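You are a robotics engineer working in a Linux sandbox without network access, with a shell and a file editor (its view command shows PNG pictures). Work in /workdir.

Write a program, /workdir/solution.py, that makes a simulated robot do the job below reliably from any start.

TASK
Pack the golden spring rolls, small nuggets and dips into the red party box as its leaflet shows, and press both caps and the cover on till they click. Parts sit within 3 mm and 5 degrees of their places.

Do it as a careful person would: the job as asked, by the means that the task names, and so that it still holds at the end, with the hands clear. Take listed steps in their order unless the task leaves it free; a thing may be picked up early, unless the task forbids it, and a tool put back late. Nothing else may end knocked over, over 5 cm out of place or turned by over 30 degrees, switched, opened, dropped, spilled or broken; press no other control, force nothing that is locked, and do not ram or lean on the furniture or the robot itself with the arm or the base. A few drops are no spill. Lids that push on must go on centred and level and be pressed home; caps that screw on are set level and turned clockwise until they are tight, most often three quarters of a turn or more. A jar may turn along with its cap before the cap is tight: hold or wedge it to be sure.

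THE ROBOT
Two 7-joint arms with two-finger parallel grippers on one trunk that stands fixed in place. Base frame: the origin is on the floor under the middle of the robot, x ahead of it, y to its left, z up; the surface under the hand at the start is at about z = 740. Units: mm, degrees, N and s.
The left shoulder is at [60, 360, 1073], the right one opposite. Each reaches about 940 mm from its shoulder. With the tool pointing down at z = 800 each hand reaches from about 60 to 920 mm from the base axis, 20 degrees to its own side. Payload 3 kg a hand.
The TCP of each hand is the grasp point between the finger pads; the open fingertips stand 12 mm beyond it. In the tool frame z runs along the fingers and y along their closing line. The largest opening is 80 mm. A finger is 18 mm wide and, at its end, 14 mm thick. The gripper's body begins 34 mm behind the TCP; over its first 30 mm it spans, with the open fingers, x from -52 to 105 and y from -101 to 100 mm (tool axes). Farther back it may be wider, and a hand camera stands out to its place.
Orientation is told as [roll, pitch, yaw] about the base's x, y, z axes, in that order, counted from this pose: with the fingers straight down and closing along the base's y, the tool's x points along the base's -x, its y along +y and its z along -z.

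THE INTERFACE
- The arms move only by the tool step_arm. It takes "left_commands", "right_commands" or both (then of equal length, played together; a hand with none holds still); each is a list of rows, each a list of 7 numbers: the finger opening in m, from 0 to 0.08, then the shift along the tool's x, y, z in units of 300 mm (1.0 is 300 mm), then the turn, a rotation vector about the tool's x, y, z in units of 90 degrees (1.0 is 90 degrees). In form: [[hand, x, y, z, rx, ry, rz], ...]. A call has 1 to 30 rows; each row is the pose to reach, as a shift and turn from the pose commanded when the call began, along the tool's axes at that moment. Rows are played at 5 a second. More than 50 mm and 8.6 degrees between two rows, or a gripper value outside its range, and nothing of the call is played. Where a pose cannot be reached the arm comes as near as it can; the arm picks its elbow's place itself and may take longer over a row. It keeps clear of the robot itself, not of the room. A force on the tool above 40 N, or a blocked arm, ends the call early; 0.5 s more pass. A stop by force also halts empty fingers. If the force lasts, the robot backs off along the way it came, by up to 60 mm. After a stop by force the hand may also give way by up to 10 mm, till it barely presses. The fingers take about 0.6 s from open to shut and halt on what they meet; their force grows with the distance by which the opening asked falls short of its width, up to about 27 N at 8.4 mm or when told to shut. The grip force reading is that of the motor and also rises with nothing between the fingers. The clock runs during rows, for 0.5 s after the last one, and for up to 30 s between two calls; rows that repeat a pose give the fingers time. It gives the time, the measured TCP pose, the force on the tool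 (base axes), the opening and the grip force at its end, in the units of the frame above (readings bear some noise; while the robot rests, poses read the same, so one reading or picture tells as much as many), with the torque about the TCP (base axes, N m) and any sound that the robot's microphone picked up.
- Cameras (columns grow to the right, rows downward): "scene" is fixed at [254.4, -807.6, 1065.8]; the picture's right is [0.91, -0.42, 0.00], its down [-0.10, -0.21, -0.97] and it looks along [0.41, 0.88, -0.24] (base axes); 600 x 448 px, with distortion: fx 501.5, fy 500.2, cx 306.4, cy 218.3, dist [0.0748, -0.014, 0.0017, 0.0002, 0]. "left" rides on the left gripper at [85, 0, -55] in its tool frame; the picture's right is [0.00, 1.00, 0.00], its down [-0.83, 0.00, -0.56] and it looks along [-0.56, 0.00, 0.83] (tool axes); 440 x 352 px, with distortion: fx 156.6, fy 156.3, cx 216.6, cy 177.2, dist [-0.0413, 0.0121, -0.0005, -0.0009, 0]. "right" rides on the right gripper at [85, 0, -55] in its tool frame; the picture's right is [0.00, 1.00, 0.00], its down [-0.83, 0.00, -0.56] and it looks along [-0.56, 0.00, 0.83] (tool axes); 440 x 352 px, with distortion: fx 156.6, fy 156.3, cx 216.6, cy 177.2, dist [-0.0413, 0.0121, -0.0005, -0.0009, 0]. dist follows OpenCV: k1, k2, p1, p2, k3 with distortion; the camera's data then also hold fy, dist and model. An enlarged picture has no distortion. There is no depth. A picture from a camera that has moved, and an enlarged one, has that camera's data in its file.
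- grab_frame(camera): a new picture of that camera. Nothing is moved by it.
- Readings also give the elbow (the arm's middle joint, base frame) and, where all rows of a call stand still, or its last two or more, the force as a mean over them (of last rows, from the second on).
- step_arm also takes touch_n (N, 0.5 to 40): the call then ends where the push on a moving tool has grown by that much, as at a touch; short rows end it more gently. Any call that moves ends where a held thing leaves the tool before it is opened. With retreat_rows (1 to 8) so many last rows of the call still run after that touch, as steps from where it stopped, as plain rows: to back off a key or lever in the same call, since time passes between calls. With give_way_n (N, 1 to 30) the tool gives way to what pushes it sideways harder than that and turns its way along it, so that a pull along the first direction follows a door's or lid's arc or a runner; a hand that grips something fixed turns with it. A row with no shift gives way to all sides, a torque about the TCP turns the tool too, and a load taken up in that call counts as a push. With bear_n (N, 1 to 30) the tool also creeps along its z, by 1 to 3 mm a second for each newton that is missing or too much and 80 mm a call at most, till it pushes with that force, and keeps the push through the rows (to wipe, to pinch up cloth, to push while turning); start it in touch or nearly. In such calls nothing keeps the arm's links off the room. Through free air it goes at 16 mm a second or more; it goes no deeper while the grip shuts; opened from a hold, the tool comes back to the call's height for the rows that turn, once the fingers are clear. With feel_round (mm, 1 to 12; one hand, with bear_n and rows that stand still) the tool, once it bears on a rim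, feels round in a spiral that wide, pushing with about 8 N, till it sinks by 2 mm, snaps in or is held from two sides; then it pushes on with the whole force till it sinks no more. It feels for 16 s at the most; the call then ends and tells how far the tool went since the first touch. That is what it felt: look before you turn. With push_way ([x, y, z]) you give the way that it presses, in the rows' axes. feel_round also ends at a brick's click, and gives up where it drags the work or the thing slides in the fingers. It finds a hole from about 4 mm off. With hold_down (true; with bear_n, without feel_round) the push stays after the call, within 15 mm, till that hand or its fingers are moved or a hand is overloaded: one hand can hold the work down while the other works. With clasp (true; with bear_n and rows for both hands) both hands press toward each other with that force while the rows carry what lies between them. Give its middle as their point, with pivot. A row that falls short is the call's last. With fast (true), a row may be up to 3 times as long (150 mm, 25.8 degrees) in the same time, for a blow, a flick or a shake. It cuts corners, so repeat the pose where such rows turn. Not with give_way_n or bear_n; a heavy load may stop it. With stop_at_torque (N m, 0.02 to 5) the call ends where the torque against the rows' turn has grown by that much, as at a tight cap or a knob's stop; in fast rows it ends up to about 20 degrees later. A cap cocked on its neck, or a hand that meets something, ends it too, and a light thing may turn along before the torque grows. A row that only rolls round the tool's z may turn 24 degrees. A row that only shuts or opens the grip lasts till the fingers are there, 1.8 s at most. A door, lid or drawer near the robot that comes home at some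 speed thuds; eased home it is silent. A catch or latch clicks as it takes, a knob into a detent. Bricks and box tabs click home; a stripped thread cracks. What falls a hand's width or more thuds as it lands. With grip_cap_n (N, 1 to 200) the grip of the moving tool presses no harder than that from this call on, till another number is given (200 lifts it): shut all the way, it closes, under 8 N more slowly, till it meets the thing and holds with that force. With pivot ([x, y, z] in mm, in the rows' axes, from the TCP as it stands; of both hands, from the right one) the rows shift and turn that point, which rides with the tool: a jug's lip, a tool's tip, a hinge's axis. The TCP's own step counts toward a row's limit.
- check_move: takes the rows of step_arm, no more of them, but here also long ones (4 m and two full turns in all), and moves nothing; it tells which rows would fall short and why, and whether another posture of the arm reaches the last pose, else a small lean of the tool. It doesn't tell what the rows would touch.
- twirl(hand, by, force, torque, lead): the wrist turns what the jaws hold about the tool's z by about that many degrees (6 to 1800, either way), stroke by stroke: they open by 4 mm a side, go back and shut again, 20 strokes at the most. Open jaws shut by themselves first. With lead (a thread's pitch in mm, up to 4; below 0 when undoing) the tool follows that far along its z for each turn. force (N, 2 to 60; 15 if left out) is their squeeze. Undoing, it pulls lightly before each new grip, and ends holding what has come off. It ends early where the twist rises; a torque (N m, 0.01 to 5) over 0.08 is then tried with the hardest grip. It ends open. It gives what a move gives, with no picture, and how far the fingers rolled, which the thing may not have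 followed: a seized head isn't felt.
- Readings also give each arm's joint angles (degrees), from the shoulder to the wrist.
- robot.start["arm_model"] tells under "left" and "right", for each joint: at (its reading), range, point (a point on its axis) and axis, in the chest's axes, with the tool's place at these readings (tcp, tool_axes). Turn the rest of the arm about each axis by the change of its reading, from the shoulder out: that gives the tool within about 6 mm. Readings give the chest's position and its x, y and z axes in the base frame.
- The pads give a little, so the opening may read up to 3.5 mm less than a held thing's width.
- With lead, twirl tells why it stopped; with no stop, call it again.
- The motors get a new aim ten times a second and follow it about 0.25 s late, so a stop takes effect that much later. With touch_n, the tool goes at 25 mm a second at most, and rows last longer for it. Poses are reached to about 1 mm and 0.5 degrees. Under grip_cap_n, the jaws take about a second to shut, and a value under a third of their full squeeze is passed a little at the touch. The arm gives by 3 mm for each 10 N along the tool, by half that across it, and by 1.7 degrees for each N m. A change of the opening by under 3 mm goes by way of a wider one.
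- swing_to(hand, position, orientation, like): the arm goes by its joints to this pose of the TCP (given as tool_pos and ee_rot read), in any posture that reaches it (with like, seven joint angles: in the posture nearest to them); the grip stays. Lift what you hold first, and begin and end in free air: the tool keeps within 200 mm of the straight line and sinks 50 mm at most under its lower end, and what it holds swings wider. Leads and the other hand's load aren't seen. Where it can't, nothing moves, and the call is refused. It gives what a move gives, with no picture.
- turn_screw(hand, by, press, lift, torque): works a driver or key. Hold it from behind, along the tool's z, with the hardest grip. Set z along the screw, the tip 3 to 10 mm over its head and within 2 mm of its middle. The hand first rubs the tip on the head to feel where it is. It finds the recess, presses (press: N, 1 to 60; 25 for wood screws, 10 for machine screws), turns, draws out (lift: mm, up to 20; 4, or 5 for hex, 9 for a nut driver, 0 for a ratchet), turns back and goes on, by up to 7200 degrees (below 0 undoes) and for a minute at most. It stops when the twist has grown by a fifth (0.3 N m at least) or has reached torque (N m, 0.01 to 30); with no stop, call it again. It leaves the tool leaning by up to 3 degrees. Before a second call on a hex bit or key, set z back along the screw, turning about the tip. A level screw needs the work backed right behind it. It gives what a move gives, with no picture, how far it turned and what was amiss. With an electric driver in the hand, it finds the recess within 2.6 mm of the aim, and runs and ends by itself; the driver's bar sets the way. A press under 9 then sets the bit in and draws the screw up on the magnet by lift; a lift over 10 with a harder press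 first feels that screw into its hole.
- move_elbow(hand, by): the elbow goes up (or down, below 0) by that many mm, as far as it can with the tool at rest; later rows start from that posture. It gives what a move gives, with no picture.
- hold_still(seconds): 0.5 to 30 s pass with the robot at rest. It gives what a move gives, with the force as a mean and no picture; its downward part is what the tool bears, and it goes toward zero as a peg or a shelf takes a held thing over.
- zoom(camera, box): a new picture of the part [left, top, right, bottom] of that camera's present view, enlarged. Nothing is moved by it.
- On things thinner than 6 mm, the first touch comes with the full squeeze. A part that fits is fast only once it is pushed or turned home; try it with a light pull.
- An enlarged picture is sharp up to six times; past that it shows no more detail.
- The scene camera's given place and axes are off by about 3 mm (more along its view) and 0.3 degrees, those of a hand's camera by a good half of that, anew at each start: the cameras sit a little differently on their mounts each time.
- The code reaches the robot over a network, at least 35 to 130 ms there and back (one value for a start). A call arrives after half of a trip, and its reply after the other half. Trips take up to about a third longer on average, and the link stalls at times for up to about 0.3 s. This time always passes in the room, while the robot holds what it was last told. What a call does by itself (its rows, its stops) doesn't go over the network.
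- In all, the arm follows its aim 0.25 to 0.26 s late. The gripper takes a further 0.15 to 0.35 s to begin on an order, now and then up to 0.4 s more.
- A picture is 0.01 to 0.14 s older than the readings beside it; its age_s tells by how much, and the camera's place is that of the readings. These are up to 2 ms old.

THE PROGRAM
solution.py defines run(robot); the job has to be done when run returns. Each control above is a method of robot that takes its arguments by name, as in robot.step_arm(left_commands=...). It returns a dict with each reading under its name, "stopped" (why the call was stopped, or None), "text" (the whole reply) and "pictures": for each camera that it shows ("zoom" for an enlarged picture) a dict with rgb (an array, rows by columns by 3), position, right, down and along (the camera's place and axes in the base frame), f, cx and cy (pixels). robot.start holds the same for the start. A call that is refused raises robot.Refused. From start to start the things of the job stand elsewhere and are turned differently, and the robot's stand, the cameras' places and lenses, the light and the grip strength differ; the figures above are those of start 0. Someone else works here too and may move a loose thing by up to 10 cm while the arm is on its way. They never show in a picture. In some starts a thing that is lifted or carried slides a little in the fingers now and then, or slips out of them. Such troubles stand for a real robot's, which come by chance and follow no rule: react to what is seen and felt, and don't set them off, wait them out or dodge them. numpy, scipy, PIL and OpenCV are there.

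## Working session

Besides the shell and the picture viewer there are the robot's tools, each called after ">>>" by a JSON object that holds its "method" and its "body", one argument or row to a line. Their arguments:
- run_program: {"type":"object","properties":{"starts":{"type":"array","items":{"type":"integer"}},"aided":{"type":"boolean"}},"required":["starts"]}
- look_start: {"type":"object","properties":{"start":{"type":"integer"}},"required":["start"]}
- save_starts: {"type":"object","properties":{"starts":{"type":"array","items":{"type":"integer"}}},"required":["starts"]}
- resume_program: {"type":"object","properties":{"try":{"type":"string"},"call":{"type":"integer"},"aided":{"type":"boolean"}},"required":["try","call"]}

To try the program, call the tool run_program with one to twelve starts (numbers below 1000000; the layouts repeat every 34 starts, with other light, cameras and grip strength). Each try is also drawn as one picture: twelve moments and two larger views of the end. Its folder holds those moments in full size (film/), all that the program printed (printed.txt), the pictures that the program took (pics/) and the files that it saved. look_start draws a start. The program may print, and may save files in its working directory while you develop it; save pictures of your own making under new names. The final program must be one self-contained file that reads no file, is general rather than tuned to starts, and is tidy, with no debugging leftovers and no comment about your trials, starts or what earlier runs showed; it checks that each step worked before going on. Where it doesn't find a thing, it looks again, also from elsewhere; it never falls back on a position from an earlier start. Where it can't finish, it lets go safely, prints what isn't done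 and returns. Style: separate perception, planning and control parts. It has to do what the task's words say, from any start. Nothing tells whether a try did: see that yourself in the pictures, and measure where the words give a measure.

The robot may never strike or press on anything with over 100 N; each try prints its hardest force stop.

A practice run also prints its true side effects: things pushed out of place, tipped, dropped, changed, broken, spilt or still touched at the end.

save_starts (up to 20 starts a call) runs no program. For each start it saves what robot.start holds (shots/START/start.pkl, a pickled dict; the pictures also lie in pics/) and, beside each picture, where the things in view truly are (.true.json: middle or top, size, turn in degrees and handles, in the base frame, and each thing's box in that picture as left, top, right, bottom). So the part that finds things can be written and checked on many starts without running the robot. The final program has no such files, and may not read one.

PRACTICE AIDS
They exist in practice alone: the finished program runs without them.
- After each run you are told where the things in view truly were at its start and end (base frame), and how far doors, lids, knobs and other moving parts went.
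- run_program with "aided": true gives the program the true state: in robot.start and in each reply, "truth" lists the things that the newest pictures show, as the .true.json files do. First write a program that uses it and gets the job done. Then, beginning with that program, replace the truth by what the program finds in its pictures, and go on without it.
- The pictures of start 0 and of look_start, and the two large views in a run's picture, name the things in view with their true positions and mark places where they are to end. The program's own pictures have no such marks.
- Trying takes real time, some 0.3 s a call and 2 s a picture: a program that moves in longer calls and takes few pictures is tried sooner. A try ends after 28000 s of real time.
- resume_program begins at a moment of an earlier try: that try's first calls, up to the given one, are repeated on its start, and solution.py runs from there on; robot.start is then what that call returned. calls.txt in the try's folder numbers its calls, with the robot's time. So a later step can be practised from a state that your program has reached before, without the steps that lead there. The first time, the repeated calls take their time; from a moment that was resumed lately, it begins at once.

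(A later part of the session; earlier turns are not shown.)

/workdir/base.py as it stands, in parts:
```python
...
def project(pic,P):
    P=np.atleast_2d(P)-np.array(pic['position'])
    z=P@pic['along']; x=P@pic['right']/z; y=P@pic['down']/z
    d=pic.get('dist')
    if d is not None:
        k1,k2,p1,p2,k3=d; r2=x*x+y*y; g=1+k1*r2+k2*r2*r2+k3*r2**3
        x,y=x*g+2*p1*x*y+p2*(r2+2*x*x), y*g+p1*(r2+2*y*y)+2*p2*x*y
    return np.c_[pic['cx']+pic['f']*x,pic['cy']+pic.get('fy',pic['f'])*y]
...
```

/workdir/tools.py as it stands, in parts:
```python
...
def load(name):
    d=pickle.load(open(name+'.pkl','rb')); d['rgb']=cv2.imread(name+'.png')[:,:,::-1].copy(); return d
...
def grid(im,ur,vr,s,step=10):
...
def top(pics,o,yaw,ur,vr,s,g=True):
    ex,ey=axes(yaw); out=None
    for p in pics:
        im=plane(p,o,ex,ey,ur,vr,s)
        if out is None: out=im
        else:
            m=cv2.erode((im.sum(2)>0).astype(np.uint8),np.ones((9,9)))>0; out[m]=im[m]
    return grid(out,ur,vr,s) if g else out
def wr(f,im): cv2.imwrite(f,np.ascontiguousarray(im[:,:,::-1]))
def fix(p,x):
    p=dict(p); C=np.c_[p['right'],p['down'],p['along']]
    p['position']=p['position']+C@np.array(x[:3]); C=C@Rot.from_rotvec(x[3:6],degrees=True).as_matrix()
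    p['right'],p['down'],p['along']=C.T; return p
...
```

>>> {"method": "run_program", "body": {
  "starts": [0,1,2],
  "aided": true
}}

```text
start 0: the program ran to its end; ended at 103 s after 91 calls; force stops 1, the hardest at 40 N; side effects: none; picture: runs/007_start0/film.png
truly, at the start (base frame, mm): party box middle [557.0, 101.0, 766.0], turned -81.0 degrees; gold divider middle [552.0, 340.0, 768.0], turned -102.0 degrees; gold divider middle [546.0, 310.0, 768.0], turned -102.0 degrees; roll rack middle [751.0, 271.0, 749.0], turned 3.0 degrees; golden spring roll middle [503.0, -166.0, 755.0], turned 13.0 degrees; golden spring roll middle [515.0, -213.0, 755.0], turned 8.0 degrees; golden spring roll middle [520.0, -261.0, 755.0], turned 12.0 degrees; golden spring roll middle [532.0, -307.0, 755.0], turned 7.0 degrees; small nugget middle [601.0, -157.0, 754.0], turned 18.0 degrees; small nugget middle [612.0, -220.0, 754.0], turned 0.0 degrees; small nugget middle [624.0, -283.0, 754.0], turned 14.0 degrees; small nugget middle [668.0, -145.0, 754.0], turned 4.0 degrees; small nugget middle [679.0, -208.0, 754.0], turned 22.0 degrees; small nugget middle [691.0, -271.0, 754.0], turned 7.0 degrees; chili dip cup middle [725.0, 114.0, 756.0], turned -82.0 degrees; mustard dip cup middle [739.0, -35.0, 756.0], turned -117.0 degrees
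truly, at the end (base frame, mm): party box middle [557.0, 101.0, 766.0], turned -81.0 degrees; gold divider middle [552.0, 340.0, 768.0], turned -102.0 degrees; gold divider middle [546.0, 310.0, 768.0], turned -102.0 degrees; roll rack middle [751.0, 271.0, 749.0], turned 3.0 degrees; golden spring roll middle [503.0, -166.0, 755.0], turned 13.0 degrees; golden spring roll middle [515.0, -213.0, 755.0], turned 8.0 degrees; golden spring roll middle [520.0, -261.0, 755.0], turned 12.0 degrees; golden spring roll middle [532.0, -307.0, 755.0], turned 7.0 degrees; small nugget middle [601.0, -157.0, 754.0], turned 18.0 degrees; small nugget middle [612.0, -220.0, 754.0], turned 0.0 degrees; small nugget middle [624.0, -283.0, 754.0], turned 14.0 degrees; small nugget middle [668.0, -145.0, 754.0], turned 4.0 degrees; small nugget middle [679.0, -208.0, 754.0], turned 22.0 degrees; small nugget middle [691.0, -271.0, 754.0], turned 7.0 degrees; chili dip cup middle [725.0, 114.0, 756.0], turned -82.0 degrees; mustard dip cup middle [739.0, -35.0, 756.0], turned -117.0 degrees
 -0.8] [-0.2 -0.2  0.1] F [-0.1 -0.9  0. ] T [ 0.    0.03 -0.02] w 79.9 gf 0.1 ['stops so far: 1, the hardest at 40 N']
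r v10 t=80.0 p [593.5  66.2 950.2] e [0.6 0.  0.2] [-0.1 -0.1 -0. ] F [0.4 0.3 0.2] T [ 0.    0.   -0.02] w 79.9 gf 0.0 ['stops so far: 1, the hardest at 40 N']
r None t=82.3 p [ 399.2 -100.8  948.5] e [-0.8 -0.8 -1.5] [0.3 0.1 0.1] F [ 0.2 -0.2 -0.3] T [ 0.01  0.01 -0.01] w 79.9 gf 0.0 ['stops so far: 1, the hardest at 40 N']
r None t=84.1 p [ 399.7 -100.8  800.4] e [-0.3 -0.8  0.4] [-0.2  0.1  0.1] F [ 0.  -0.7 -1. ] T [0. 0. 0.] w 79.9 gf 0.0 ['stops so far: 1, the hardest at 40 N']
r g t=85.6 p [ 399.6 -100.8  800.5] e [-0.1  0.   0.1] [ 0.  -0.1 -0. ] F [ 0.3 -0.6 -0.8] T [0.02 0.01 0.03] w 79.9 gf 0.1 ['stops so far: 1, the hardest at 40 N']
r g t=87.9 p [ 399.6 -100.8  800.5] e [0. 0. 0.] [0. 0. 0.] F [-0.1  0.8  0.5] T [ 0.02 -0.02 -0.01] w 40.0 gf 0.0 ['stops so far: 1, the hardest at 40 N']
r g t=90.0 p [ 399.6 -100.8  800.5] e [0. 0. 0.] [0. 0. 0.] F [-1.1  0.3 -0.2] T [-0.04 -0.01  0.  ] w 9.8 gf 0.0 ['stops so far: 1, the hardest at 40 N']
r pre t=91.5 p [400.3 -99.4 760.4] e [0.3 0.6 0.4] [0. 0. 0.] F [ 0.1 -0.1 -0.7] T [ 0.    0.01 -0.03] w 0.1 gf 21.4 ['stops so far: 1, the hardest at 40 N']
r touch t=94.3 p [401.3 -99.6 752.2] e [1.3 0.4 4.2] [-0.   0.1  0. ] F [-0.4  0.2  0.3] T [0.02 0.   0.01] w 0.1 gf 21.1 ['stops so far: 1, the hardest at 40 N', "stopped in row 11 (right hand): the force on the tool changed by as much as was asked; the commanded pose now lies on the row's line, as far along as the tool got"]
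after [401.3 -99.6 752.2] F [ 0.2 -0.1 -0.3] T [ 0.01  0.01 -0.01] w 0.1 gf 21.1
cam [ 317.4 -100.4  807.8]
r more t=97.0 p [401.3 -99.6 752.2] e [0. 0. 1.] [0.1 0.  0. ] F [-1.1 -0.5  3.2] T [ 0.01 -0.02  0.  ] w 0.1 gf 20.6 ['stops so far: 1, the hardest at 40 N']
r more t=98.2 p [401.3 -99.6 752.2] e [0. 0. 1.] [0. 0. 0.] F [-1.8 -1.2  4.5] T [-0.02 -0.03  0.  ] w 0.1 gf 21.3 ['stops so far: 1, the hardest at 40 N']
r less t=99.3 p [401.3 -99.6 752.2] e [ 0.  0. -2.] [-0.1 -0.  -0. ] F [-0.2 -0.9  0.5] T [-0.02  0.02  0.05] w 0.1 gf 21.1 ['stops so far: 1, the hardest at 40 N']
r None t=100.9 p [ 400.8 -100.9  950.6] e [ 0.8 -0.9  0.6] [ 0.2  0.  -0.1] F [ 0.9 -0.7  0.3] T [-0.01  0.02  0.04] w 79.6 gf 0.0 ['stops so far: 1, the hardest at 40 N']
r None t=103.3 p [ 450.  -449.7 1001. ] e [0.  0.3 1. ] [0.2 0.1 0.1] F [ 1.  -0.7 -0.2] T [-0.01  0.01 -0.02] w 79.6 gf 0.1 ['stops so far: 1, the hardest at 40 N']

start 1: the program ran to its end; ended at 106 s after 91 calls; force stops 0; side effects: none; picture: runs/007_start1/film.png
truly, at the start (base frame, mm): party box middle [608.0, 131.0, 766.0], turned -89.0 degrees; gold divider middle [618.0, 343.0, 768.0], turned -90.0 degrees; gold divider middle [618.0, 313.0, 768.0], turned -90.0 degrees; roll rack middle [775.0, 178.0, 749.0], turned -1.0 degrees; golden spring roll middle [577.0, -112.0, 755.0], turned 2.0 degrees; golden spring roll middle [579.0, -160.0, 755.0], turned -3.0 degrees; golden spring roll middle [576.0, -208.0, 755.0], turned 1.0 degrees; golden spring roll middle [578.0, -256.0, 755.0], turned -4.0 degrees; small nugget middle [675.0, -122.0, 754.0], turned 7.0 degrees; small nugget middle [674.0, -186.0, 754.0], turned -11.0 degrees; small nugget middle [673.0, -250.0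, 754.0], turned 3.0 degrees; small nugget middle [743.0, -123.0, 754.0], turned -7.0 degrees; small nugget middle [742.0, -187.0, 754.0], turned 11.0 degrees; small nugget middle [741.0, -251.0, 754.0], turned -4.0 degrees; chili dip cup middle [764.0, 43.0, 756.0], turned -89.0 degrees; mustard dip cup middle [755.0, -30.0, 756.0], turned -90.0 degrees
truly, at the end (base frame, mm): party box middle [608.0, 131.0, 766.0], turned -89.0 degrees; gold divider middle [618.0, 343.0, 768.0], turned -90.0 degrees; gold divider middle [618.0, 313.0, 768.0], turned -90.0 degrees; roll rack middle [775.0, 178.0, 749.0], turned -1.0 degrees; golden spring roll middle [577.0, -112.0, 755.0], turned 2.0 degrees; golden spring roll middle [579.0, -160.0, 755.0], turned -3.0 degrees; golden spring roll middle [576.0, -208.0, 755.0], turned 1.0 degrees; golden spring roll middle [578.0, -256.0, 755.0], turned -4.0 degrees; small nugget middle [675.0, -122.0, 754.0], turned 7.0 degrees; small nugget middle [674.0, -186.0, 754.0], turned -11.0 degrees; small nugget middle [673.0, -250.0, 754.0], turned 3.0 degrees; small nugget middle [743.0, -123.0, 754.0], turned -7.0 degrees; small nugget middle [742.0, -187.0, 754.0], turned 11.0 degrees; small nugget middle [741.0, -251.0, 754.0], turned -4.0 degrees; chili dip cup middle [764.0, 43.0, 756.0], turned -89.0 degrees; mustard dip cup middle [755.0, -30.0, 756.0], turned -90.0 degrees
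6 -0.3] [0.1 0.1 0.1] F [-0.8  0.2  0.9] T [-0.02 -0.05 -0.01] w 79.9 gf 0.0 []
r v3 t=62.1 p [627.9 153.2 949.9] e [-0.9  0.6 -0.1] [ 0.1  0.  -0.4] F [ 0.2  0.2 -0.7] T [ 0.01 -0.03 -0.01] w 79.9 gf 0.1 []
r v4 t=64.6 p [608.4 119.9 980.2] e [ 0.2 -1.1  0.2] [-0.1 -0.1  0. ] F [-0.4  0.5 -0.4] T [ 0.01  0.03 -0.01] w 79.9 gf 0.0 []
r v5 t=69.6 p [629.7 110.9 949.5] e [ 0.1  0.7 -0.5] [-0.1 -0.1  0.2] F [ 0.4 -0.1 -0.9] T [-0.01  0.02  0.02] w 79.9 gf 0.1 []
r v6 t=72.1 p [607.6 141.6 980.4] e [-0.2  0.6  0.4] [-0.1 -0.  -0.3] F [ 0.   0.1 -0.9] T [-0.06 -0.03  0.01] w 79.9 gf 0.1 []
r v7 t=74.5 p [641.7 133.8 950.4] e [-26.3   1.8  20.4] [ -9.7 -10.1 -36.5] F [ 0.5  0.8 -0.6] T [ 0.03  0.04 -0.02] w 79.9 gf 0.1 ['right hand out of reach, approached as far as the arm can: row 8 (row 8: the arm is stretched; short by 3.0 mm and 3.0 degrees)']
r v8 t=77.4 p [558.4 131.3 930.8] e [0.4 1.2 0.8] [0.3 0.  0. ] F [ 0.3  0.4 -0.1] T [ 0.02 -0.02  0.01] w 79.9 gf 0.0 []
r v9 t=79.3 p [637.6 170.6 948.7] e [ 0.3 -0.9 -1.3] [-0.1 -0.  -0.2] F [-0.3  0.8  0. ] T [-0.01  0.   -0.04] w 79.9 gf 0.1 []
r v10 t=81.6 p [638.4  92.  951.2] e [-0.3  0.5  1.2] [-0.2 -0.   0.1] F [0.1 0.  0.1] T [-0.03 -0.01 -0.02] w 79.9 gf 0.1 []
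r g t=87.3 p [ 399.  -100.8  800. ] e [-0.1 -0.1 -0.1] [0. 0. 0.] F [ 0.6  0.8 -0.4] T [ 0.03  0.   -0.01] w 79.9 gf 0.0 []
r g t=89.5 p [ 399.  -100.7  800.1] e [0.  0.1 0.1] [0. 0. 0.] F [ 1.  -0.5 -0.1] T [ 0.01  0.01 -0.01] w 40.2 gf 0.1 []
r g t=91.6 p [ 399.  -100.7  800.1] e [0. 0. 0.] [0. 0. 0.] F [-0.4  0.3  0.6] T [-0.01  0.02 -0.01] w 10.3 gf 0.0 []
r pre t=93.2 p [ 399.2 -100.   759.4] e [-0.8  0.  -0.6] [0. 0. 0.] F [ 1.3  0.3 -0.1] T [0.01 0.01 0.  ] w 0.0 gf 22.6 []
r touch t=95.9 p [ 399.9 -101.   752.3] e [-0.1 -1.   4.3] [-0.   0.1  0. ] F [0.1 0.  0.2] T [-0.02  0.   -0.01] w 0.0 gf 22.6 ["stopped in row 10 (right hand): the force on the tool changed by as much as was asked; the commanded pose now lies on the row's line, as far along as the tool got"]
after [ 399.9 -100.9  752.3] F [-0.4  0.3 -0.3] T [ 0.01 -0.01  0.  ] w 0.0 gf 22.9
cam [314.9 -98.7 808.5]
r more t=98.8 p [ 399.9 -100.9  752.2] e [0.  0.  0.9] [0. 0. 0.] F [-0.1 -0.7  2.5] T [ 0.   -0.04  0.  ] w 0.0 gf 22.5 []
r more t=100.0 p [ 399.9 -100.9  752.2] e [0. 0. 1.] [ 0.1 -0.1 -0. ] F [-0.9 -1.4  5.9] T [-0.01  0.01 -0.01] w 0.0 gf 23.4 []
r less t=101.2 p [ 399.9 -100.9  752.2] e [ 0.  0. -2.] [-0.1  0.1  0. ] F [-1.7 -0.8  2.4] T [0.02 0.03 0.01] w 0.0 gf 22.4 []

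start 2: the program ran to its end; ended at 110 s after 91 calls; force stops 0; side effects: none; picture: runs/007_start2/film.png
truly, at the start (base frame, mm): party box middle [562.0, 119.0, 766.0], turned -88.0 degrees; gold divider middle [576.0, 342.0, 768.0], turned -99.0 degrees; gold divider middle [572.0, 313.0, 768.0], turned -99.0 degrees; roll rack middle [770.0, 205.0, 749.0], turned -1.0 degrees; golden spring roll middle [585.0, -141.0, 755.0], turned 10.0 degrees; golden spring roll middle [594.0, -188.0, 755.0], turned 5.0 degrees; golden spring roll middle [597.0, -236.0, 755.0], turned 9.0 degrees; golden spring roll middle [606.0, -284.0, 755.0], turned 4.0 degrees; small nugget middle [683.0, -136.0, 754.0], turned 15.0 degrees; small nugget middle [691.0, -200.0, 754.0], turned -3.0 degrees; small nugget middle [699.0, -263.0, 754.0], turned 11.0 degrees; small nugget middle [750.0, -128.0, 754.0], turned 1.0 degrees; small nugget middle [759.0, -191.0, 754.0], turned 19.0 degrees; small nugget middle [767.0, -255.0, 754.0], turned 4.0 degrees; chili dip cup middle [706.0, 57.0, 756.0], turned -111.0 degrees; mustard dip cup middle [804.0, 17.0, 756.0], turned -100.0 degrees
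truly, at the end (base frame, mm): party box middle [562.0, 119.0, 766.0], turned -88.0 degrees; gold divider middle [576.0, 342.0, 768.0], turned -99.0 degrees; gold divider middle [572.0, 313.0, 768.0], turned -99.0 degrees; roll rack middle [770.0, 205.0, 749.0], turned -1.0 degrees; golden spring roll middle [585.0, -141.0, 755.0], turned 10.0 degrees; golden spring roll middle [594.0, -188.0, 755.0], turned 5.0 degrees; golden spring roll middle [597.0, -236.0, 755.0], turned 9.0 degrees; golden spring roll middle [606.0, -284.0, 755.0], turned 4.0 degrees; small nugget middle [683.0, -136.0, 754.0], turned 15.0 degrees; small nugget middle [691.0, -200.0, 754.0], turned -3.0 degrees; small nugget middle [699.0, -263.0, 754.0], turned 11.0 degrees; small nugget middle [750.0, -128.0, 754.0], turned 1.0 degrees; small nugget middle [759.0, -191.0, 754.0], turned 19.0 degrees; small nugget middle [767.0, -255.0, 754.0], turned 4.0 degrees; chili dip cup middle [706.0, 57.0, 756.0], turned -111.0 degrees; mustard dip cup middle [804.0, 17.0, 756.0], turned -100.0 degrees
  79.  859.6] e [-1.   1.  -0.4] [-0.1  0.3 -0.3] F [-0.3  0.   0.5] T [-0.01  0.    0.  ] w 80.1 gf 0.1 []
r v3 t=64.4 p [584.5 142.2 950.7] e [2.  1.3 0.7] [-0.2 -0.1  0.2] F [ 0.4  0.2 -0.1] T [0.01 0.   0.01] w 80.1 gf 0.0 []
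r v4 t=66.8 p [561.7 109.  980. ] e [-0.6 -0.   0. ] [0.3 0.  0. ] F [-0.7  0.   0.7] T [ 0.02 -0.01 -0.01] w 80.1 gf 0.1 []
r v5 t=71.9 p [584.4  99.5 950.7] e [0.5 1.  0.7] [0.1 0.1 0.2] F [0.5 0.2 0.3] T [0.   0.01 0.02] w 80.1 gf 0.0 []
r v6 t=74.5 p [560.9 128.9 979. ] e [-0.8 -0.1 -1. ] [-0.3 -0.  -0.3] F [-0.1 -1.1 -0.5] T [-0.04  0.02  0.01] w 80.1 gf 0.1 []
r v7 t=78.0 p [612.8 121.4 938. ] e [-9.2  0.3  8. ] [ -3.2  -4.  -13.6] F [0.1 0.  0. ] T [-0.02 -0.02  0.03] w 80.1 gf 0.2 ['right hand out of reach, approached as far as the arm can: row 12 (row 12: the arm is stretched; short by 7.0 mm and 7.0 degrees)']
r v8 t=80.8 p [512.4 117.  930. ] e [ 0.4 -0.3  0. ] [-0.2  0.1  0.2] F [ 0.1  0.3 -0.6] T [-0.01  0.    0.01] w 80.1 gf 0.1 []
r v9 t=82.8 p [590.7 160.1 949.3] e [ 0.1  0.1 -0.7] [ 0.1  0.  -0.2] F [ 0.5 -0.1 -0.5] T [ 0.03 -0.02  0.03] w 80.1 gf 0.1 []
r v10 t=85.2 p [593.   79.1 951. ] e [-0.4 -1.   1. ] [ 0.2  0.  -0.1] F [ 0.5 -0.6 -0.3] T [0.02 0.01 0.03] w 80.1 gf 0.0 []
r g t=90.9 p [404.3 -99.7 800.5] e [-0.1 -0.1  0. ] [-0.   0.1  0. ] F [0.9 0.3 0. ] T [ 0.02 -0.02  0.  ] w 80.1 gf 0.1 []
r g t=93.2 p [404.4 -99.7 800.5] e [0.1 0.  0. ] [0. 0. 0.] F [-0.6 -0.2  0.5] T [-0.01 -0.01 -0.02] w 40.0 gf 0.0 []
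r g t=95.5 p [404.4 -99.7 800.5] e [0. 0. 0.] [0. 0. 0.] F [ 0.   0.2 -0.3] T [0.   0.01 0.02] w 10.1 gf 0.1 []
r pre t=97.2 p [399.4 -97.6 758.6] e [-0.6  2.4 -1.4] [ 0.  -0.1 -0. ] F [-0.1  0.1  0.3] T [-0.01 -0.02  0.01] w 0.2 gf 22.4 []
r touch t=99.6 p [397.9 -99.7 752.5] e [-2.1  0.3  4.5] [-0.   0.1  0. ] F [ 1.  -0.7 -0.3] T [-0.02 -0.01 -0.02] w 0.2 gf 22.6 ["stopped in row 9 (right hand): the force on the tool changed by as much as was asked; the commanded pose now lies on the row's line, as far along as the tool got"]
after [397.9 -99.6 752.5] F [ 0.9 -0.3  0.2] T [-0.01  0.01 -0.03] w 0.2 gf 22.7
cam [ 311.8 -100.7  808.1]
r more t=102.6 p [397.9 -99.6 752.5] e [0. 0. 1.] [ 0.  -0.1 -0. ] F [-0.3 -0.9  2.3] T [-0.02  0.   -0.01] w 0.2 gf 22.6 []
r more t=103.8 p [397.9 -99.6 752.5] e [0. 0. 1.] [ 0.  -0.1  0. ] F [-1.  -1.3  6. ] T [-0.03 -0.01 -0.04] w 0.2 gf 22.3 []
r less t=105.1 p [397.9 -99.6 752.5] e [ 0.  0. -2.] [-0.   0.2  0. ] F [-0.5  0.2  0.4] T [0.   0.01 0.02] w 0.2 gf 22.9 []
```

```bash
cd /workdir; ls runs; cut -c1-260 runs/007_start0/printed.txt
```

```text
002_start1
003_start0
004_start0
005_start0
006_start0
007_start0
007_start1
007_start2
l v0 t=3.2 p [586.5 106.3 950.3] e [-0.1  0.6  0.3] [-0.   0.1 -0. ] F [ 0.1  0.1 -0.1] T [ 0.01  0.03 -0.01] w 80.0 gf 0.1 []
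l v1 t=4.6 p [587.3 104.9 879. ] e [ 0.7 -0.8 -1. ] [-0.   0.1 -0. ] F [-0.5 -0.2  0.1] T [0.03 0.02 0.06] w 80.0 gf 0.2 []
l v2 t=6.1 p [533.3  56.4 860.8] e [-0.3 -0.4  0.8] [ 0.1 -0.1  0. ] F [0.  0.1 0.6] T [ 0.01  0.   -0.05] w 80.0 gf 0.0 []
l v3 t=8.5 p [574.7 126.9 949.8] e [ 0.1  1.6 -0.2] [-0.  -0.2 -0.1] F [ 0.1 -0.8 -0.2] T [-0.04  0.    0.  ] w 80.0 gf 0.1 []
l v4 t=11.2 p [558.2  90.3 979.9] e [-0.4 -0.8 -0.1] [0.1 0.2 0.1] F [ 0.5 -0.5 -0.6] T [ 0.    0.01 -0.01] w 80.0 gf 0.0 []
l v5 t=16.0 p [581.7  82.9 949.9] e [ 0.4 -0.5 -0.1] [-0.1 -0.1 -0. ] F [-0.7  0.3 -0.6] T [-0.01  0.   -0.01] w 80.0 gf 0.0 []
l v6 t=18.5 p [555.3 111.2 980.5] e [-0.1  0.3  0.5] [ 0.  -0.1  0.2] F [-0.6 -0.8  0.1] T [-0.02  0.02  0.  ] w 80.0 gf 0.0 []
l v7 t=22.1 p [616.7 109.7 930.3] e [ 0.4 -0.7  0.3] [-0.   0.1 -0.1] F [ 0.  -0.6 -0.1] T [-0.02  0.06  0.03] w 80.0 gf 0.1 []
l v8 t=24.6 p [506.6  93.8 929.1] e [-1.   0.6 -0.9] [-0.1 -0.  -0.1] F [ 0.2  0.1 -0.2] T [0.01 0.04 0.01] w 80.0 gf 0.0 []
l v9 t=26.4 p [580.8 144.8 950.4] e [ 0.4 -0.4  0.4] [ 0.  -0.   0.2] F [-0.1 -0.9  1.1] T [-0.01 -0.03 -0.01] w 80.0 gf 0.0 []
l v10 t=28.7 p [592.7  67.1 950.1] e [-0.2  0.9  0.1] [ 0.1  0.2 -0.3] F [-0.4  0.4  0.2] T [-0.01  0.    0.  ] w 80.0 gf 0.1 []
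l g t=34.0 p [400.8 150.  800.7] e [-0.2  0.2 -0.1] [0. 0. 0.] F [ 0.7 -0.1  0.6] T [ 0.   -0.01  0.02] w 80.0 gf 0.1 []
l g t=36.2 p [400.8 150.  800.7] e [0. 0. 0.] [0. 0. 0.] F [ 0.2  0.  -0.9] T [-0.03 -0.02  0.03] w 40.2 gf 0.0 []
l g t=38.3 p [400.8 150.  800.7] e [0. 0. 0.] [0. 0. 0.] F [ 0.9 -0.1 -0.5] T [ 0.02 -0.04 -0.03] w 9.8 gf 0.0 []
l pre t=39.8 p [399.4 150.4 760. ] e [-0.6  0.4  0. ] [0. 0. 0.] F [ 0.4  0.2 -1. ] T [-0.02 -0.02 -0.02] w 0.0 gf 21.0 []
l touch t=42.1 p [400.2 150.3 752.5] e [0.2 0.3 4.5] [-0.  -0.1  0.1] F [ 0.3 -0.2  0. ] T [ 0.02  0.01 -0.02] w 0.0 gf 21.5 ['stops so far: 1, the hardest at 40 N', 'stopped in row 9 (left hand): the force on the tool passed its limit at 40 N (the readings ar
after [400.2 150.2 752.7] F [ 0.1 -0.5  0.2] T [ 0.02 -0.01  0.03] w 0.0 gf 0.1
cam [315.6 149.5 808.7]
l more t=44.9 p [400.2 150.2 752.3] e [0.  0.  0.6] [-0.1  0.  -0. ] F [-0.6 -0.8  2.1] T [-0.03 -0.02  0.  ] w 0.0 gf 0.1 ['stops so far: 1, the hardest at 40 N']
l more t=46.0 p [400.2 150.1 752.3] e [ 0.  -0.1  1. ] [0. 0. 0.] F [-1.2  1.   6.8] T [-0.06  0.04 -0.01] w 0.0 gf 0.0 ['stops so far: 1, the hardest at 40 N']
l less t=47.2 p [400.1 150.2 752.4] e [-0.1  0.1 -1.9] [ 0.1 -0.   0. ] F [ 0.1  0.3 -0.6] T [-0.01  0.02 -0.01] w 0.0 gf 0.0 ['stops so far: 1, the hardest at 40 N']
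l None t=48.9 p [400.4 150.  950.5] e [0.4 0.  0.5] [ 0.   0.1 -0.1] F [-0.2  0.1 -0.6] T [ 0.   -0.01  0.04] w 80.2 gf 0.0 ['stops so far: 1, the hardest at 40 N']
l None t=51.0 p [449.5 449.8 999.5] e [-0.5 -0.2 -0.5] [-0.2  0.1  0. ] F [-0.1 -0.2  0.5] T [0.06 0.03 0.01] w 80.2 gf 0.1 ['stops so far: 1, the hardest at 40 N']
r v0 t=55.0 p [586.  106.  949.6] e [-0.6  0.3 -0.4] [-0.1  0.1  0. ] F [-1.1 -0.3 -0.2] T [ 0.02  0.   -0.04] w 79.9 gf 0.1 ['stops so far: 1, the hardest at 40 N']
r v1 t=56.5 p [587.3 106.1 880. ] e [0.7 0.4 0. ] [-0.1 -0.   0.1] F [ 0.   0.3 -1. ] T [ 0.    0.04 -0.03] w 79.9 gf 0.0 ['stops so far: 1, the hardest at 40 N']
r v2 t=57.9 p [532.8  56.1 860.2] e [-0.8 -0.7  0.2] [ 0.3 -0.2  0. ] F [ 0.7 -0.5 -0.6] T [-0.02  0.05 -0.01] w 79.9 gf 0.1 ['stops so far: 1, the hardest at 40 N']
r v3 t=60.4 p [575.9 126.5 949.2] e [ 1.3  1.2 -0.8] [-0.1  0.1 -0. ] F [-0.3 -0.5 -0.4] T [-0.05 -0.03  0.02] w 79.9 gf 0.0 ['stops so far: 1, the hardest at 40 N']
r v4 t=62.8 p [558.1  90.7 980.3] e [-0.5 -0.4  0.3] [-0.3  0.1 -0.1] F [-0.2  0.2 -1.1] T [-0.02 -0.01 -0.01] w 79.9 gf 0.0 ['stops so far: 1, the hardest at 40 N']
r v5 t=67.5 p [581.9  83.4 950.2] e [0.6 0.  0.2] [ 0.4 -0.   0.3] F [-0.2  0.2 -0.1] T [ 0.01  0.01 -0.01] w 79.9 gf 0.0 ['stops so far: 1, the hardest at 40 N']
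r v6 t=69.9 p [555.1 110.9 980.2] e [-0.3  0.   0.2] [-0.2  0.1 -0. ] F [-0.7  0.1  0.6] T [-0.02  0.01  0.03] w 79.9 gf 0.1 ['stops so far: 1, the hardest at 40 N']
r v7 t=73.2 p [608.2 108.3 935.6] e [-8.1 -2.1  5.6] [ -2.4  -3.5 -11.6] F [ 0.8 -0.2  0.2] T [0.01 0.02 0.02] w 79.9 gf 0.1 ['right hand out of reach, approached as far as the arm can: row 12 (row 12: the arm is stretched; short by 5.0 mm and 5.0 degrees)', '
r v8 t=76.0 p [507.   94.7 931.4] e [-0.6  1.5  1.4] [ 0.1  0.1 -0.3] F [ 0.2  0.4 -0.3] T [-0.02 -0.04 -0.01] w 79.9 gf 0.1 ['stops so far: 1, the hardest at 40 N']
r v9 t=77.8 p [580.  145.1 949.2] e [-0.4 -0.1 -0.8] [-0.2 -0.2  0.1] F [-0.1 -0.9  0. ] T [ 0.    0.03 -0.02] w 79.9 gf 0.1 ['stops so far: 1, the hardest at 40 N']
r v10 t=80.0 p [593.5  66.2 950.2] e [0.6 0.  0.2] [-0.1 -0.1 -0. ] F [0.4 0.3 0.2] T [ 0.    0.   -0.02] w 79.9 gf 0.0 ['stops so far: 1, the hardest at 40 N']
r None t=82.3 p [ 399.2 -100.8  948.5] e [-0.8 -0.8 -1.5] [0.3 0.1 0.1] F [ 0.2 -0.2 -0.3] T [ 0.01  0.01 -0.01] w 79.9 gf 0.0 ['stops so far: 1, the hardest at 40 N']
r None t=84.1 p [ 399.7 -100.8  800.4] e [-0.3 -0.8  0.4] [-0.2  0.1  0.1] F [ 0.  -0.7 -1. ] T [0. 0. 0.] w 79.9 gf 0.0 ['stops so far: 1, the hardest at 40 N']
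r g t=85.6 p [ 399.6 -100.8  800.5] e [-0.1  0.   0.1] [ 0.  -0.1 -0. ] F [ 0.3 -0.6 -0.8] T [0.02 0.01 0.03] w 79.9 gf 0.1 ['stops so far: 1, the hardest at 40 N']
r g t=87.9 p [ 399.6 -100.8  800.5] e [0. 0. 0.] [0. 0. 0.] F [-0.1  0.8  0.5] T [ 0.02 -0.02 -0.01] w 40.0 gf 0.0 ['stops so far: 1, the hardest at 40 N']
r g t=90.0 p [ 399.6 -100.8  800.5] e [0. 0. 0.] [0. 0. 0.] F [-1.1  0.3 -0.2] T [-0.04 -0.01  0.  ] w 9.8 gf 0.0 ['stops so far: 1, the hardest at 40 N']
r pre t=91.5 p [400.3 -99.4 760.4] e [0.3 0.6 0.4] [0. 0. 0.] F [ 0.1 -0.1 -0.7] T [ 0.    0.01 -0.03] w 0.1 gf 21.4 ['stops so far: 1, the hardest at 40 N']
r touch t=94.3 p [401.3 -99.6 752.2] e [1.3 0.4 4.2] [-0.   0.1  0. ] F [-0.4  0.2  0.3] T [0.02 0.   0.01] w 0.1 gf 21.1 ['stops so far: 1, the hardest at 40 N', "stopped in row 11 (right hand): the force on the tool changed by as much as was asked; the comma
after [401.3 -99.6 752.2] F [ 0.2 -0.1 -0.3] T [ 0.01  0.01 -0.01] w 0.1 gf 21.1
cam [ 317.4 -100.4  807.8]
r more t=97.0 p [401.3 -99.6 752.2] e [0. 0. 1.] [0.1 0.  0. ] F [-1.1 -0.5  3.2] T [ 0.01 -0.02  0.  ] w 0.1 gf 20.6 ['stops so far: 1, the hardest at 40 N']
r more t=98.2 p [401.3 -99.6 752.2] e [0. 0. 1.] [0. 0. 0.] F [-1.8 -1.2  4.5] T [-0.02 -0.03  0.  ] w 0.1 gf 21.3 ['stops so far: 1, the hardest at 40 N']
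r less t=99.3 p [401.3 -99.6 752.2] e [ 0.  0. -2.] [-0.1 -0.  -0. ] F [-0.2 -0.9  0.5] T [-0.02  0.02  0.05] w 0.1 gf 21.1 ['stops so far: 1, the hardest at 40 N']
r None t=100.9 p [ 400.8 -100.9  950.6] e [ 0.8 -0.9  0.6] [ 0.2  0.  -0.1] F [ 0.9 -0.7  0.3] T [-0.01  0.02  0.04] w 79.6 gf 0.0 ['stops so far: 1, the hardest at 40 N']
r None t=103.3 p [ 450.  -449.7 1001. ] e [0.  0.3 1. ] [0.2 0.1 0.1] F [ 1.  -0.7 -0.2] T [-0.01  0.01 -0.02] w 79.6 gf 0.1 ['stops so far: 1, the hardest at 40 N']
```

```bash
cd /workdir; cat > t_cal.py <<'EOF'
from tools import *
from scipy.optimize import least_squares
from scipy.ndimage import map_coordinates
import sys
np.set_printoptions(precision=2,suppress=True,linewidth=200)
a=np.radians(34.19); C0=np.array([[0,1,0],[-np.cos(a),0,-np.sin(a)],[-np.sin(a),0,np.cos(a)]]).T
def rim(b):
    P=[];Nn=[]
    for s in (1,-1):
        for u in np.arange(-138,139,4.): P.append([u,s*85,52]); Nn.append([0,s,0])
        for v in np.arange(-73,74,4.): P.append([s*150,v,52]); Nn.append([s,0,0])
    R=Rot.from_euler('z',b[2],degrees=True).as_matrix()
    return np.array(P)@R.T+[b[0],b[1],b[3]],np.array(Nn)@R.T
def cam(p,x,mode):
    if mode=='tool':
        p=dict(p); R=p['extra']['R']; C=R@C0; p['position']=p['extra']['p']+R@[85,0,-55]; p['right'],p['down'],p['along']=C.T
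    return fix(p,x)
def measure(p,P,Nn,rng):
    uv=project(p,P); T=np.cross(Nn,[0,0,1]); t=project(p,P+T)-uv; t/=np.linalg.norm(t,axis=1)[:,None]
    n=np.c_[t[:,1],-t[:,0]]; n*=np.sign(((project(p,P+Nn)-uv)*n).sum(1))[:,None]
    s=np.arange(-rng,rng+.01,.25); q=uv[:,None]+s[None,:,None]*n[:,None]
    im=cv2.GaussianBlur(p['rgb'][:,:,0].astype(np.float32),(0,0),.6)
    pr=map_coordinates(im,[q[...,1],q[...,0]],order=1,cval=np.nan)
    g=pr[:,4:]-pr[:,:-4]; ok=np.isfinite(g).all(1)&((P-p['position'])@p['along']>20); g=np.nan_to_num(g)
    k=g[:,1:-1].argmax(1)+1; i=np.arange(len(P))
    w=np.clip(g-.6*g[i,k][:,None],0,None)*(abs(np.arange(g.shape[1])-k[:,None])<8)
    off=(w*s[2:-2]).sum(1)/(w.sum(1)+1e-9); ok&=g[i,k]>20
    return uv+off[:,None]*n,n,ok
for st,b0 in ((0,[557,101,-81]),(1,[608,131,-89]),(2,[562,119,-88])):
  for S in 'LR':
    names=['%s%d'%(S,i) for i in range(11) if not(S=='R' and i==7)]+[S+'0z',S+'4z',S+'6z']
    pics=[load('runs/007_start%d/'%st+n) for n in names]
    for mode in ('given','tool'):
        x=np.r_[b0,740,np.zeros(6)]
        for rng in (10,6,3,3):
            P,Nn=rim(x); M=[measure(cam(p,x[4:],mode),P,Nn,rng) for p in pics]
            def res(x,pics=pics,M=M):
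                P,_=rim(x); return np.concatenate([((project(cam(p,x[4:],mode),P[ok])-q[ok])*n[ok]).sum(1) for p,(q,n,ok) in zip(pics,M)])
            r=least_squares(res,x,loss='cauchy',f_scale=.5 if rng<5 else 2); x=r.x
        per=[]
        for p,m in zip(pics,M):
            rr=least_squares(lambda b:res(np.r_[b,x[4:]],[p],[m]),x[:4],loss='cauchy',f_scale=.5); per.append(rr.x-x[:4])
        per=np.array(per)
        print(st,S,mode,x,'res %.3f'%np.median(abs(r.fun)),'per-view sd',per.std(0))
        if st==0 and mode=='given': print(per.T)
EOF
python3 t_cal.py
```

```text
0 L given [557.5   99.53 -81.49 741.58  -1.39   0.2    5.72   0.09   0.05   0.15] res 0.180 per-view sd [0.11 0.26 0.03 0.36]
[[ 0.07 -0.04  0.08  0.09 -0.08  0.04 -0.29 -0.06  0.12  0.1   0.03  0.11 -0.08  0.12]
 [-0.37  0.05 -0.42  0.02 -0.16  0.12  0.35 -0.62  0.2  -0.3  -0.04  0.13 -0.16 -0.2 ]
 [-0.01  0.01 -0.02  0.06 -0.01 -0.04 -0.01 -0.05  0.02  0.01  0.    0.   -0.01 -0.  ]
 [-0.22 -0.07 -0.38 -0.24 -0.55  0.1  -0.28  0.22 -0.49 -0.22  0.14  0.51  0.35  0.64]]
0 L tool [557.42 101.02 -81.49 739.95  -1.09  -0.07   6.39   0.12   0.04   0.09] res 0.186 per-view sd [0.13 0.2  0.03 0.36]
0 R given [558.08  99.62 -81.42 740.1    0.87   0.84   2.16   0.09   0.11   0.06] res 0.219 per-view sd [0.17 0.23 0.04 0.54]
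[[ 0.08 -0.11  0.18  0.25  0.2  -0.09 -0.2   0.36 -0.04 -0.05  0.14 -0.14  0.22]
 [-0.32  0.14 -0.13 -0.06  0.03 -0.07  0.29 -0.07 -0.61 -0.25  0.1   0.02 -0.35]
 [ 0.01  0.01  0.01  0.06 -0.03 -0.05 -0.01  0.08 -0.03  0.06  0.01  0.   -0.01]
 [-0.27  0.14 -0.18 -0.28 -1.52 -0.38 -0.74 -0.68  0.01  0.29  0.69  0.07  0.3 ]]
0 R tool [557.43 101.   -81.53 740.02   1.3    1.33   2.03   0.15   0.03   0.06] res 0.204 per-view sd [0.16 0.28 0.04 0.54]
1 L given [607.83 132.24 -88.54 741.55   0.03   0.53   1.55  -0.23   0.16  -0.04] res 0.191 per-view sd [0.15 0.37 0.06 0.44]
1 L tool [607.92 130.66 -88.62 740.13   0.18   0.89   1.76  -0.15   0.13  -0.01] res 0.200 per-view sd [0.18 0.33 0.06 0.48]
1 R given [606.89 132.66 -88.59 740.74   1.6   -0.96   0.1   -0.21   0.02  -0.17] res 0.215 per-view sd [0.19 0.39 0.06 0.53]
1 R tool [607.96 130.49 -88.73 739.65   1.74  -0.98   0.77  -0.16  -0.04  -0.09] res 0.197 per-view sd [0.18 0.45 0.05 0.54]
2 L given [561.12 119.08 -87.58 741.01  -0.33   1.25   1.15  -0.08   0.18   0.04] res 0.170 per-view sd [0.12 0.19 0.03 0.32]
2 L tool [562.41 118.92 -87.7  740.3   -0.28   1.54   0.85  -0.09   0.18   0.1 ] res 0.189 per-view sd [0.14 0.27 0.05 0.32]
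2 R given [561.11 118.15 -87.62 740.45   3.49  -0.61  -1.61   0.04   0.01  -0.3 ] res 0.217 per-view sd [0.18 0.39 0.04 0.64]
2 R tool [562.28 118.88 -87.66 740.19   3.02  -0.77  -1.94  -0.     0.09  -0.26] res 0.246 per-view sd [0.18 0.43 0.06 0.66]
```

```bash
cd /workdir; python3 - <<'EOF'
from tools import *
d='runs/004_start0/'
XL=[-1.39,0.2,5.72,0.09,0.05,0.15]; XR=[0.87,0.84,2.16,0.09,0.11,0.06]
def P(*ns,x=XL): return [fix(load(d+n),x) for n in ns]
def G(pics,o,yaw,r,s,step=5): return grid(top(pics,o,yaw,(-r,r),(-r,r),s,False),(-r,r),(-r,r),s,step)
r=36;s=6
row1=[G(P('cup_0',x=XR),[739.6,-36.4,z],0,r,s) for z in (772.5,740.5)]+[G(P('cap_0',x=XR),[812.6,-143.4,z],0,r,s) for z in (750.5,740.5)]
cv=P('cover','cover_0'); cb=P('coverb','coverb_0')
row2=[top(cv,[690,505,750],0,(-180,180),(-110,110),2.4),top(cb,[690,505,750],0,(-180,180),(-110,110),2.4)]
row3=[top(P('tray','tray_0','tray_1',x=XR),[590,-230,755],10,(-140,148),(-105,105),3),top(P('cover','cover_0'),[690,505,770],0,(-72,72),(-52,53),6)[:630]]
W=1728
wr('viz/a.png',np.vstack([np.hstack(r)[:,:W] for r in (row1,row2,row3)]))
EOF
```

```text
(no output)
```

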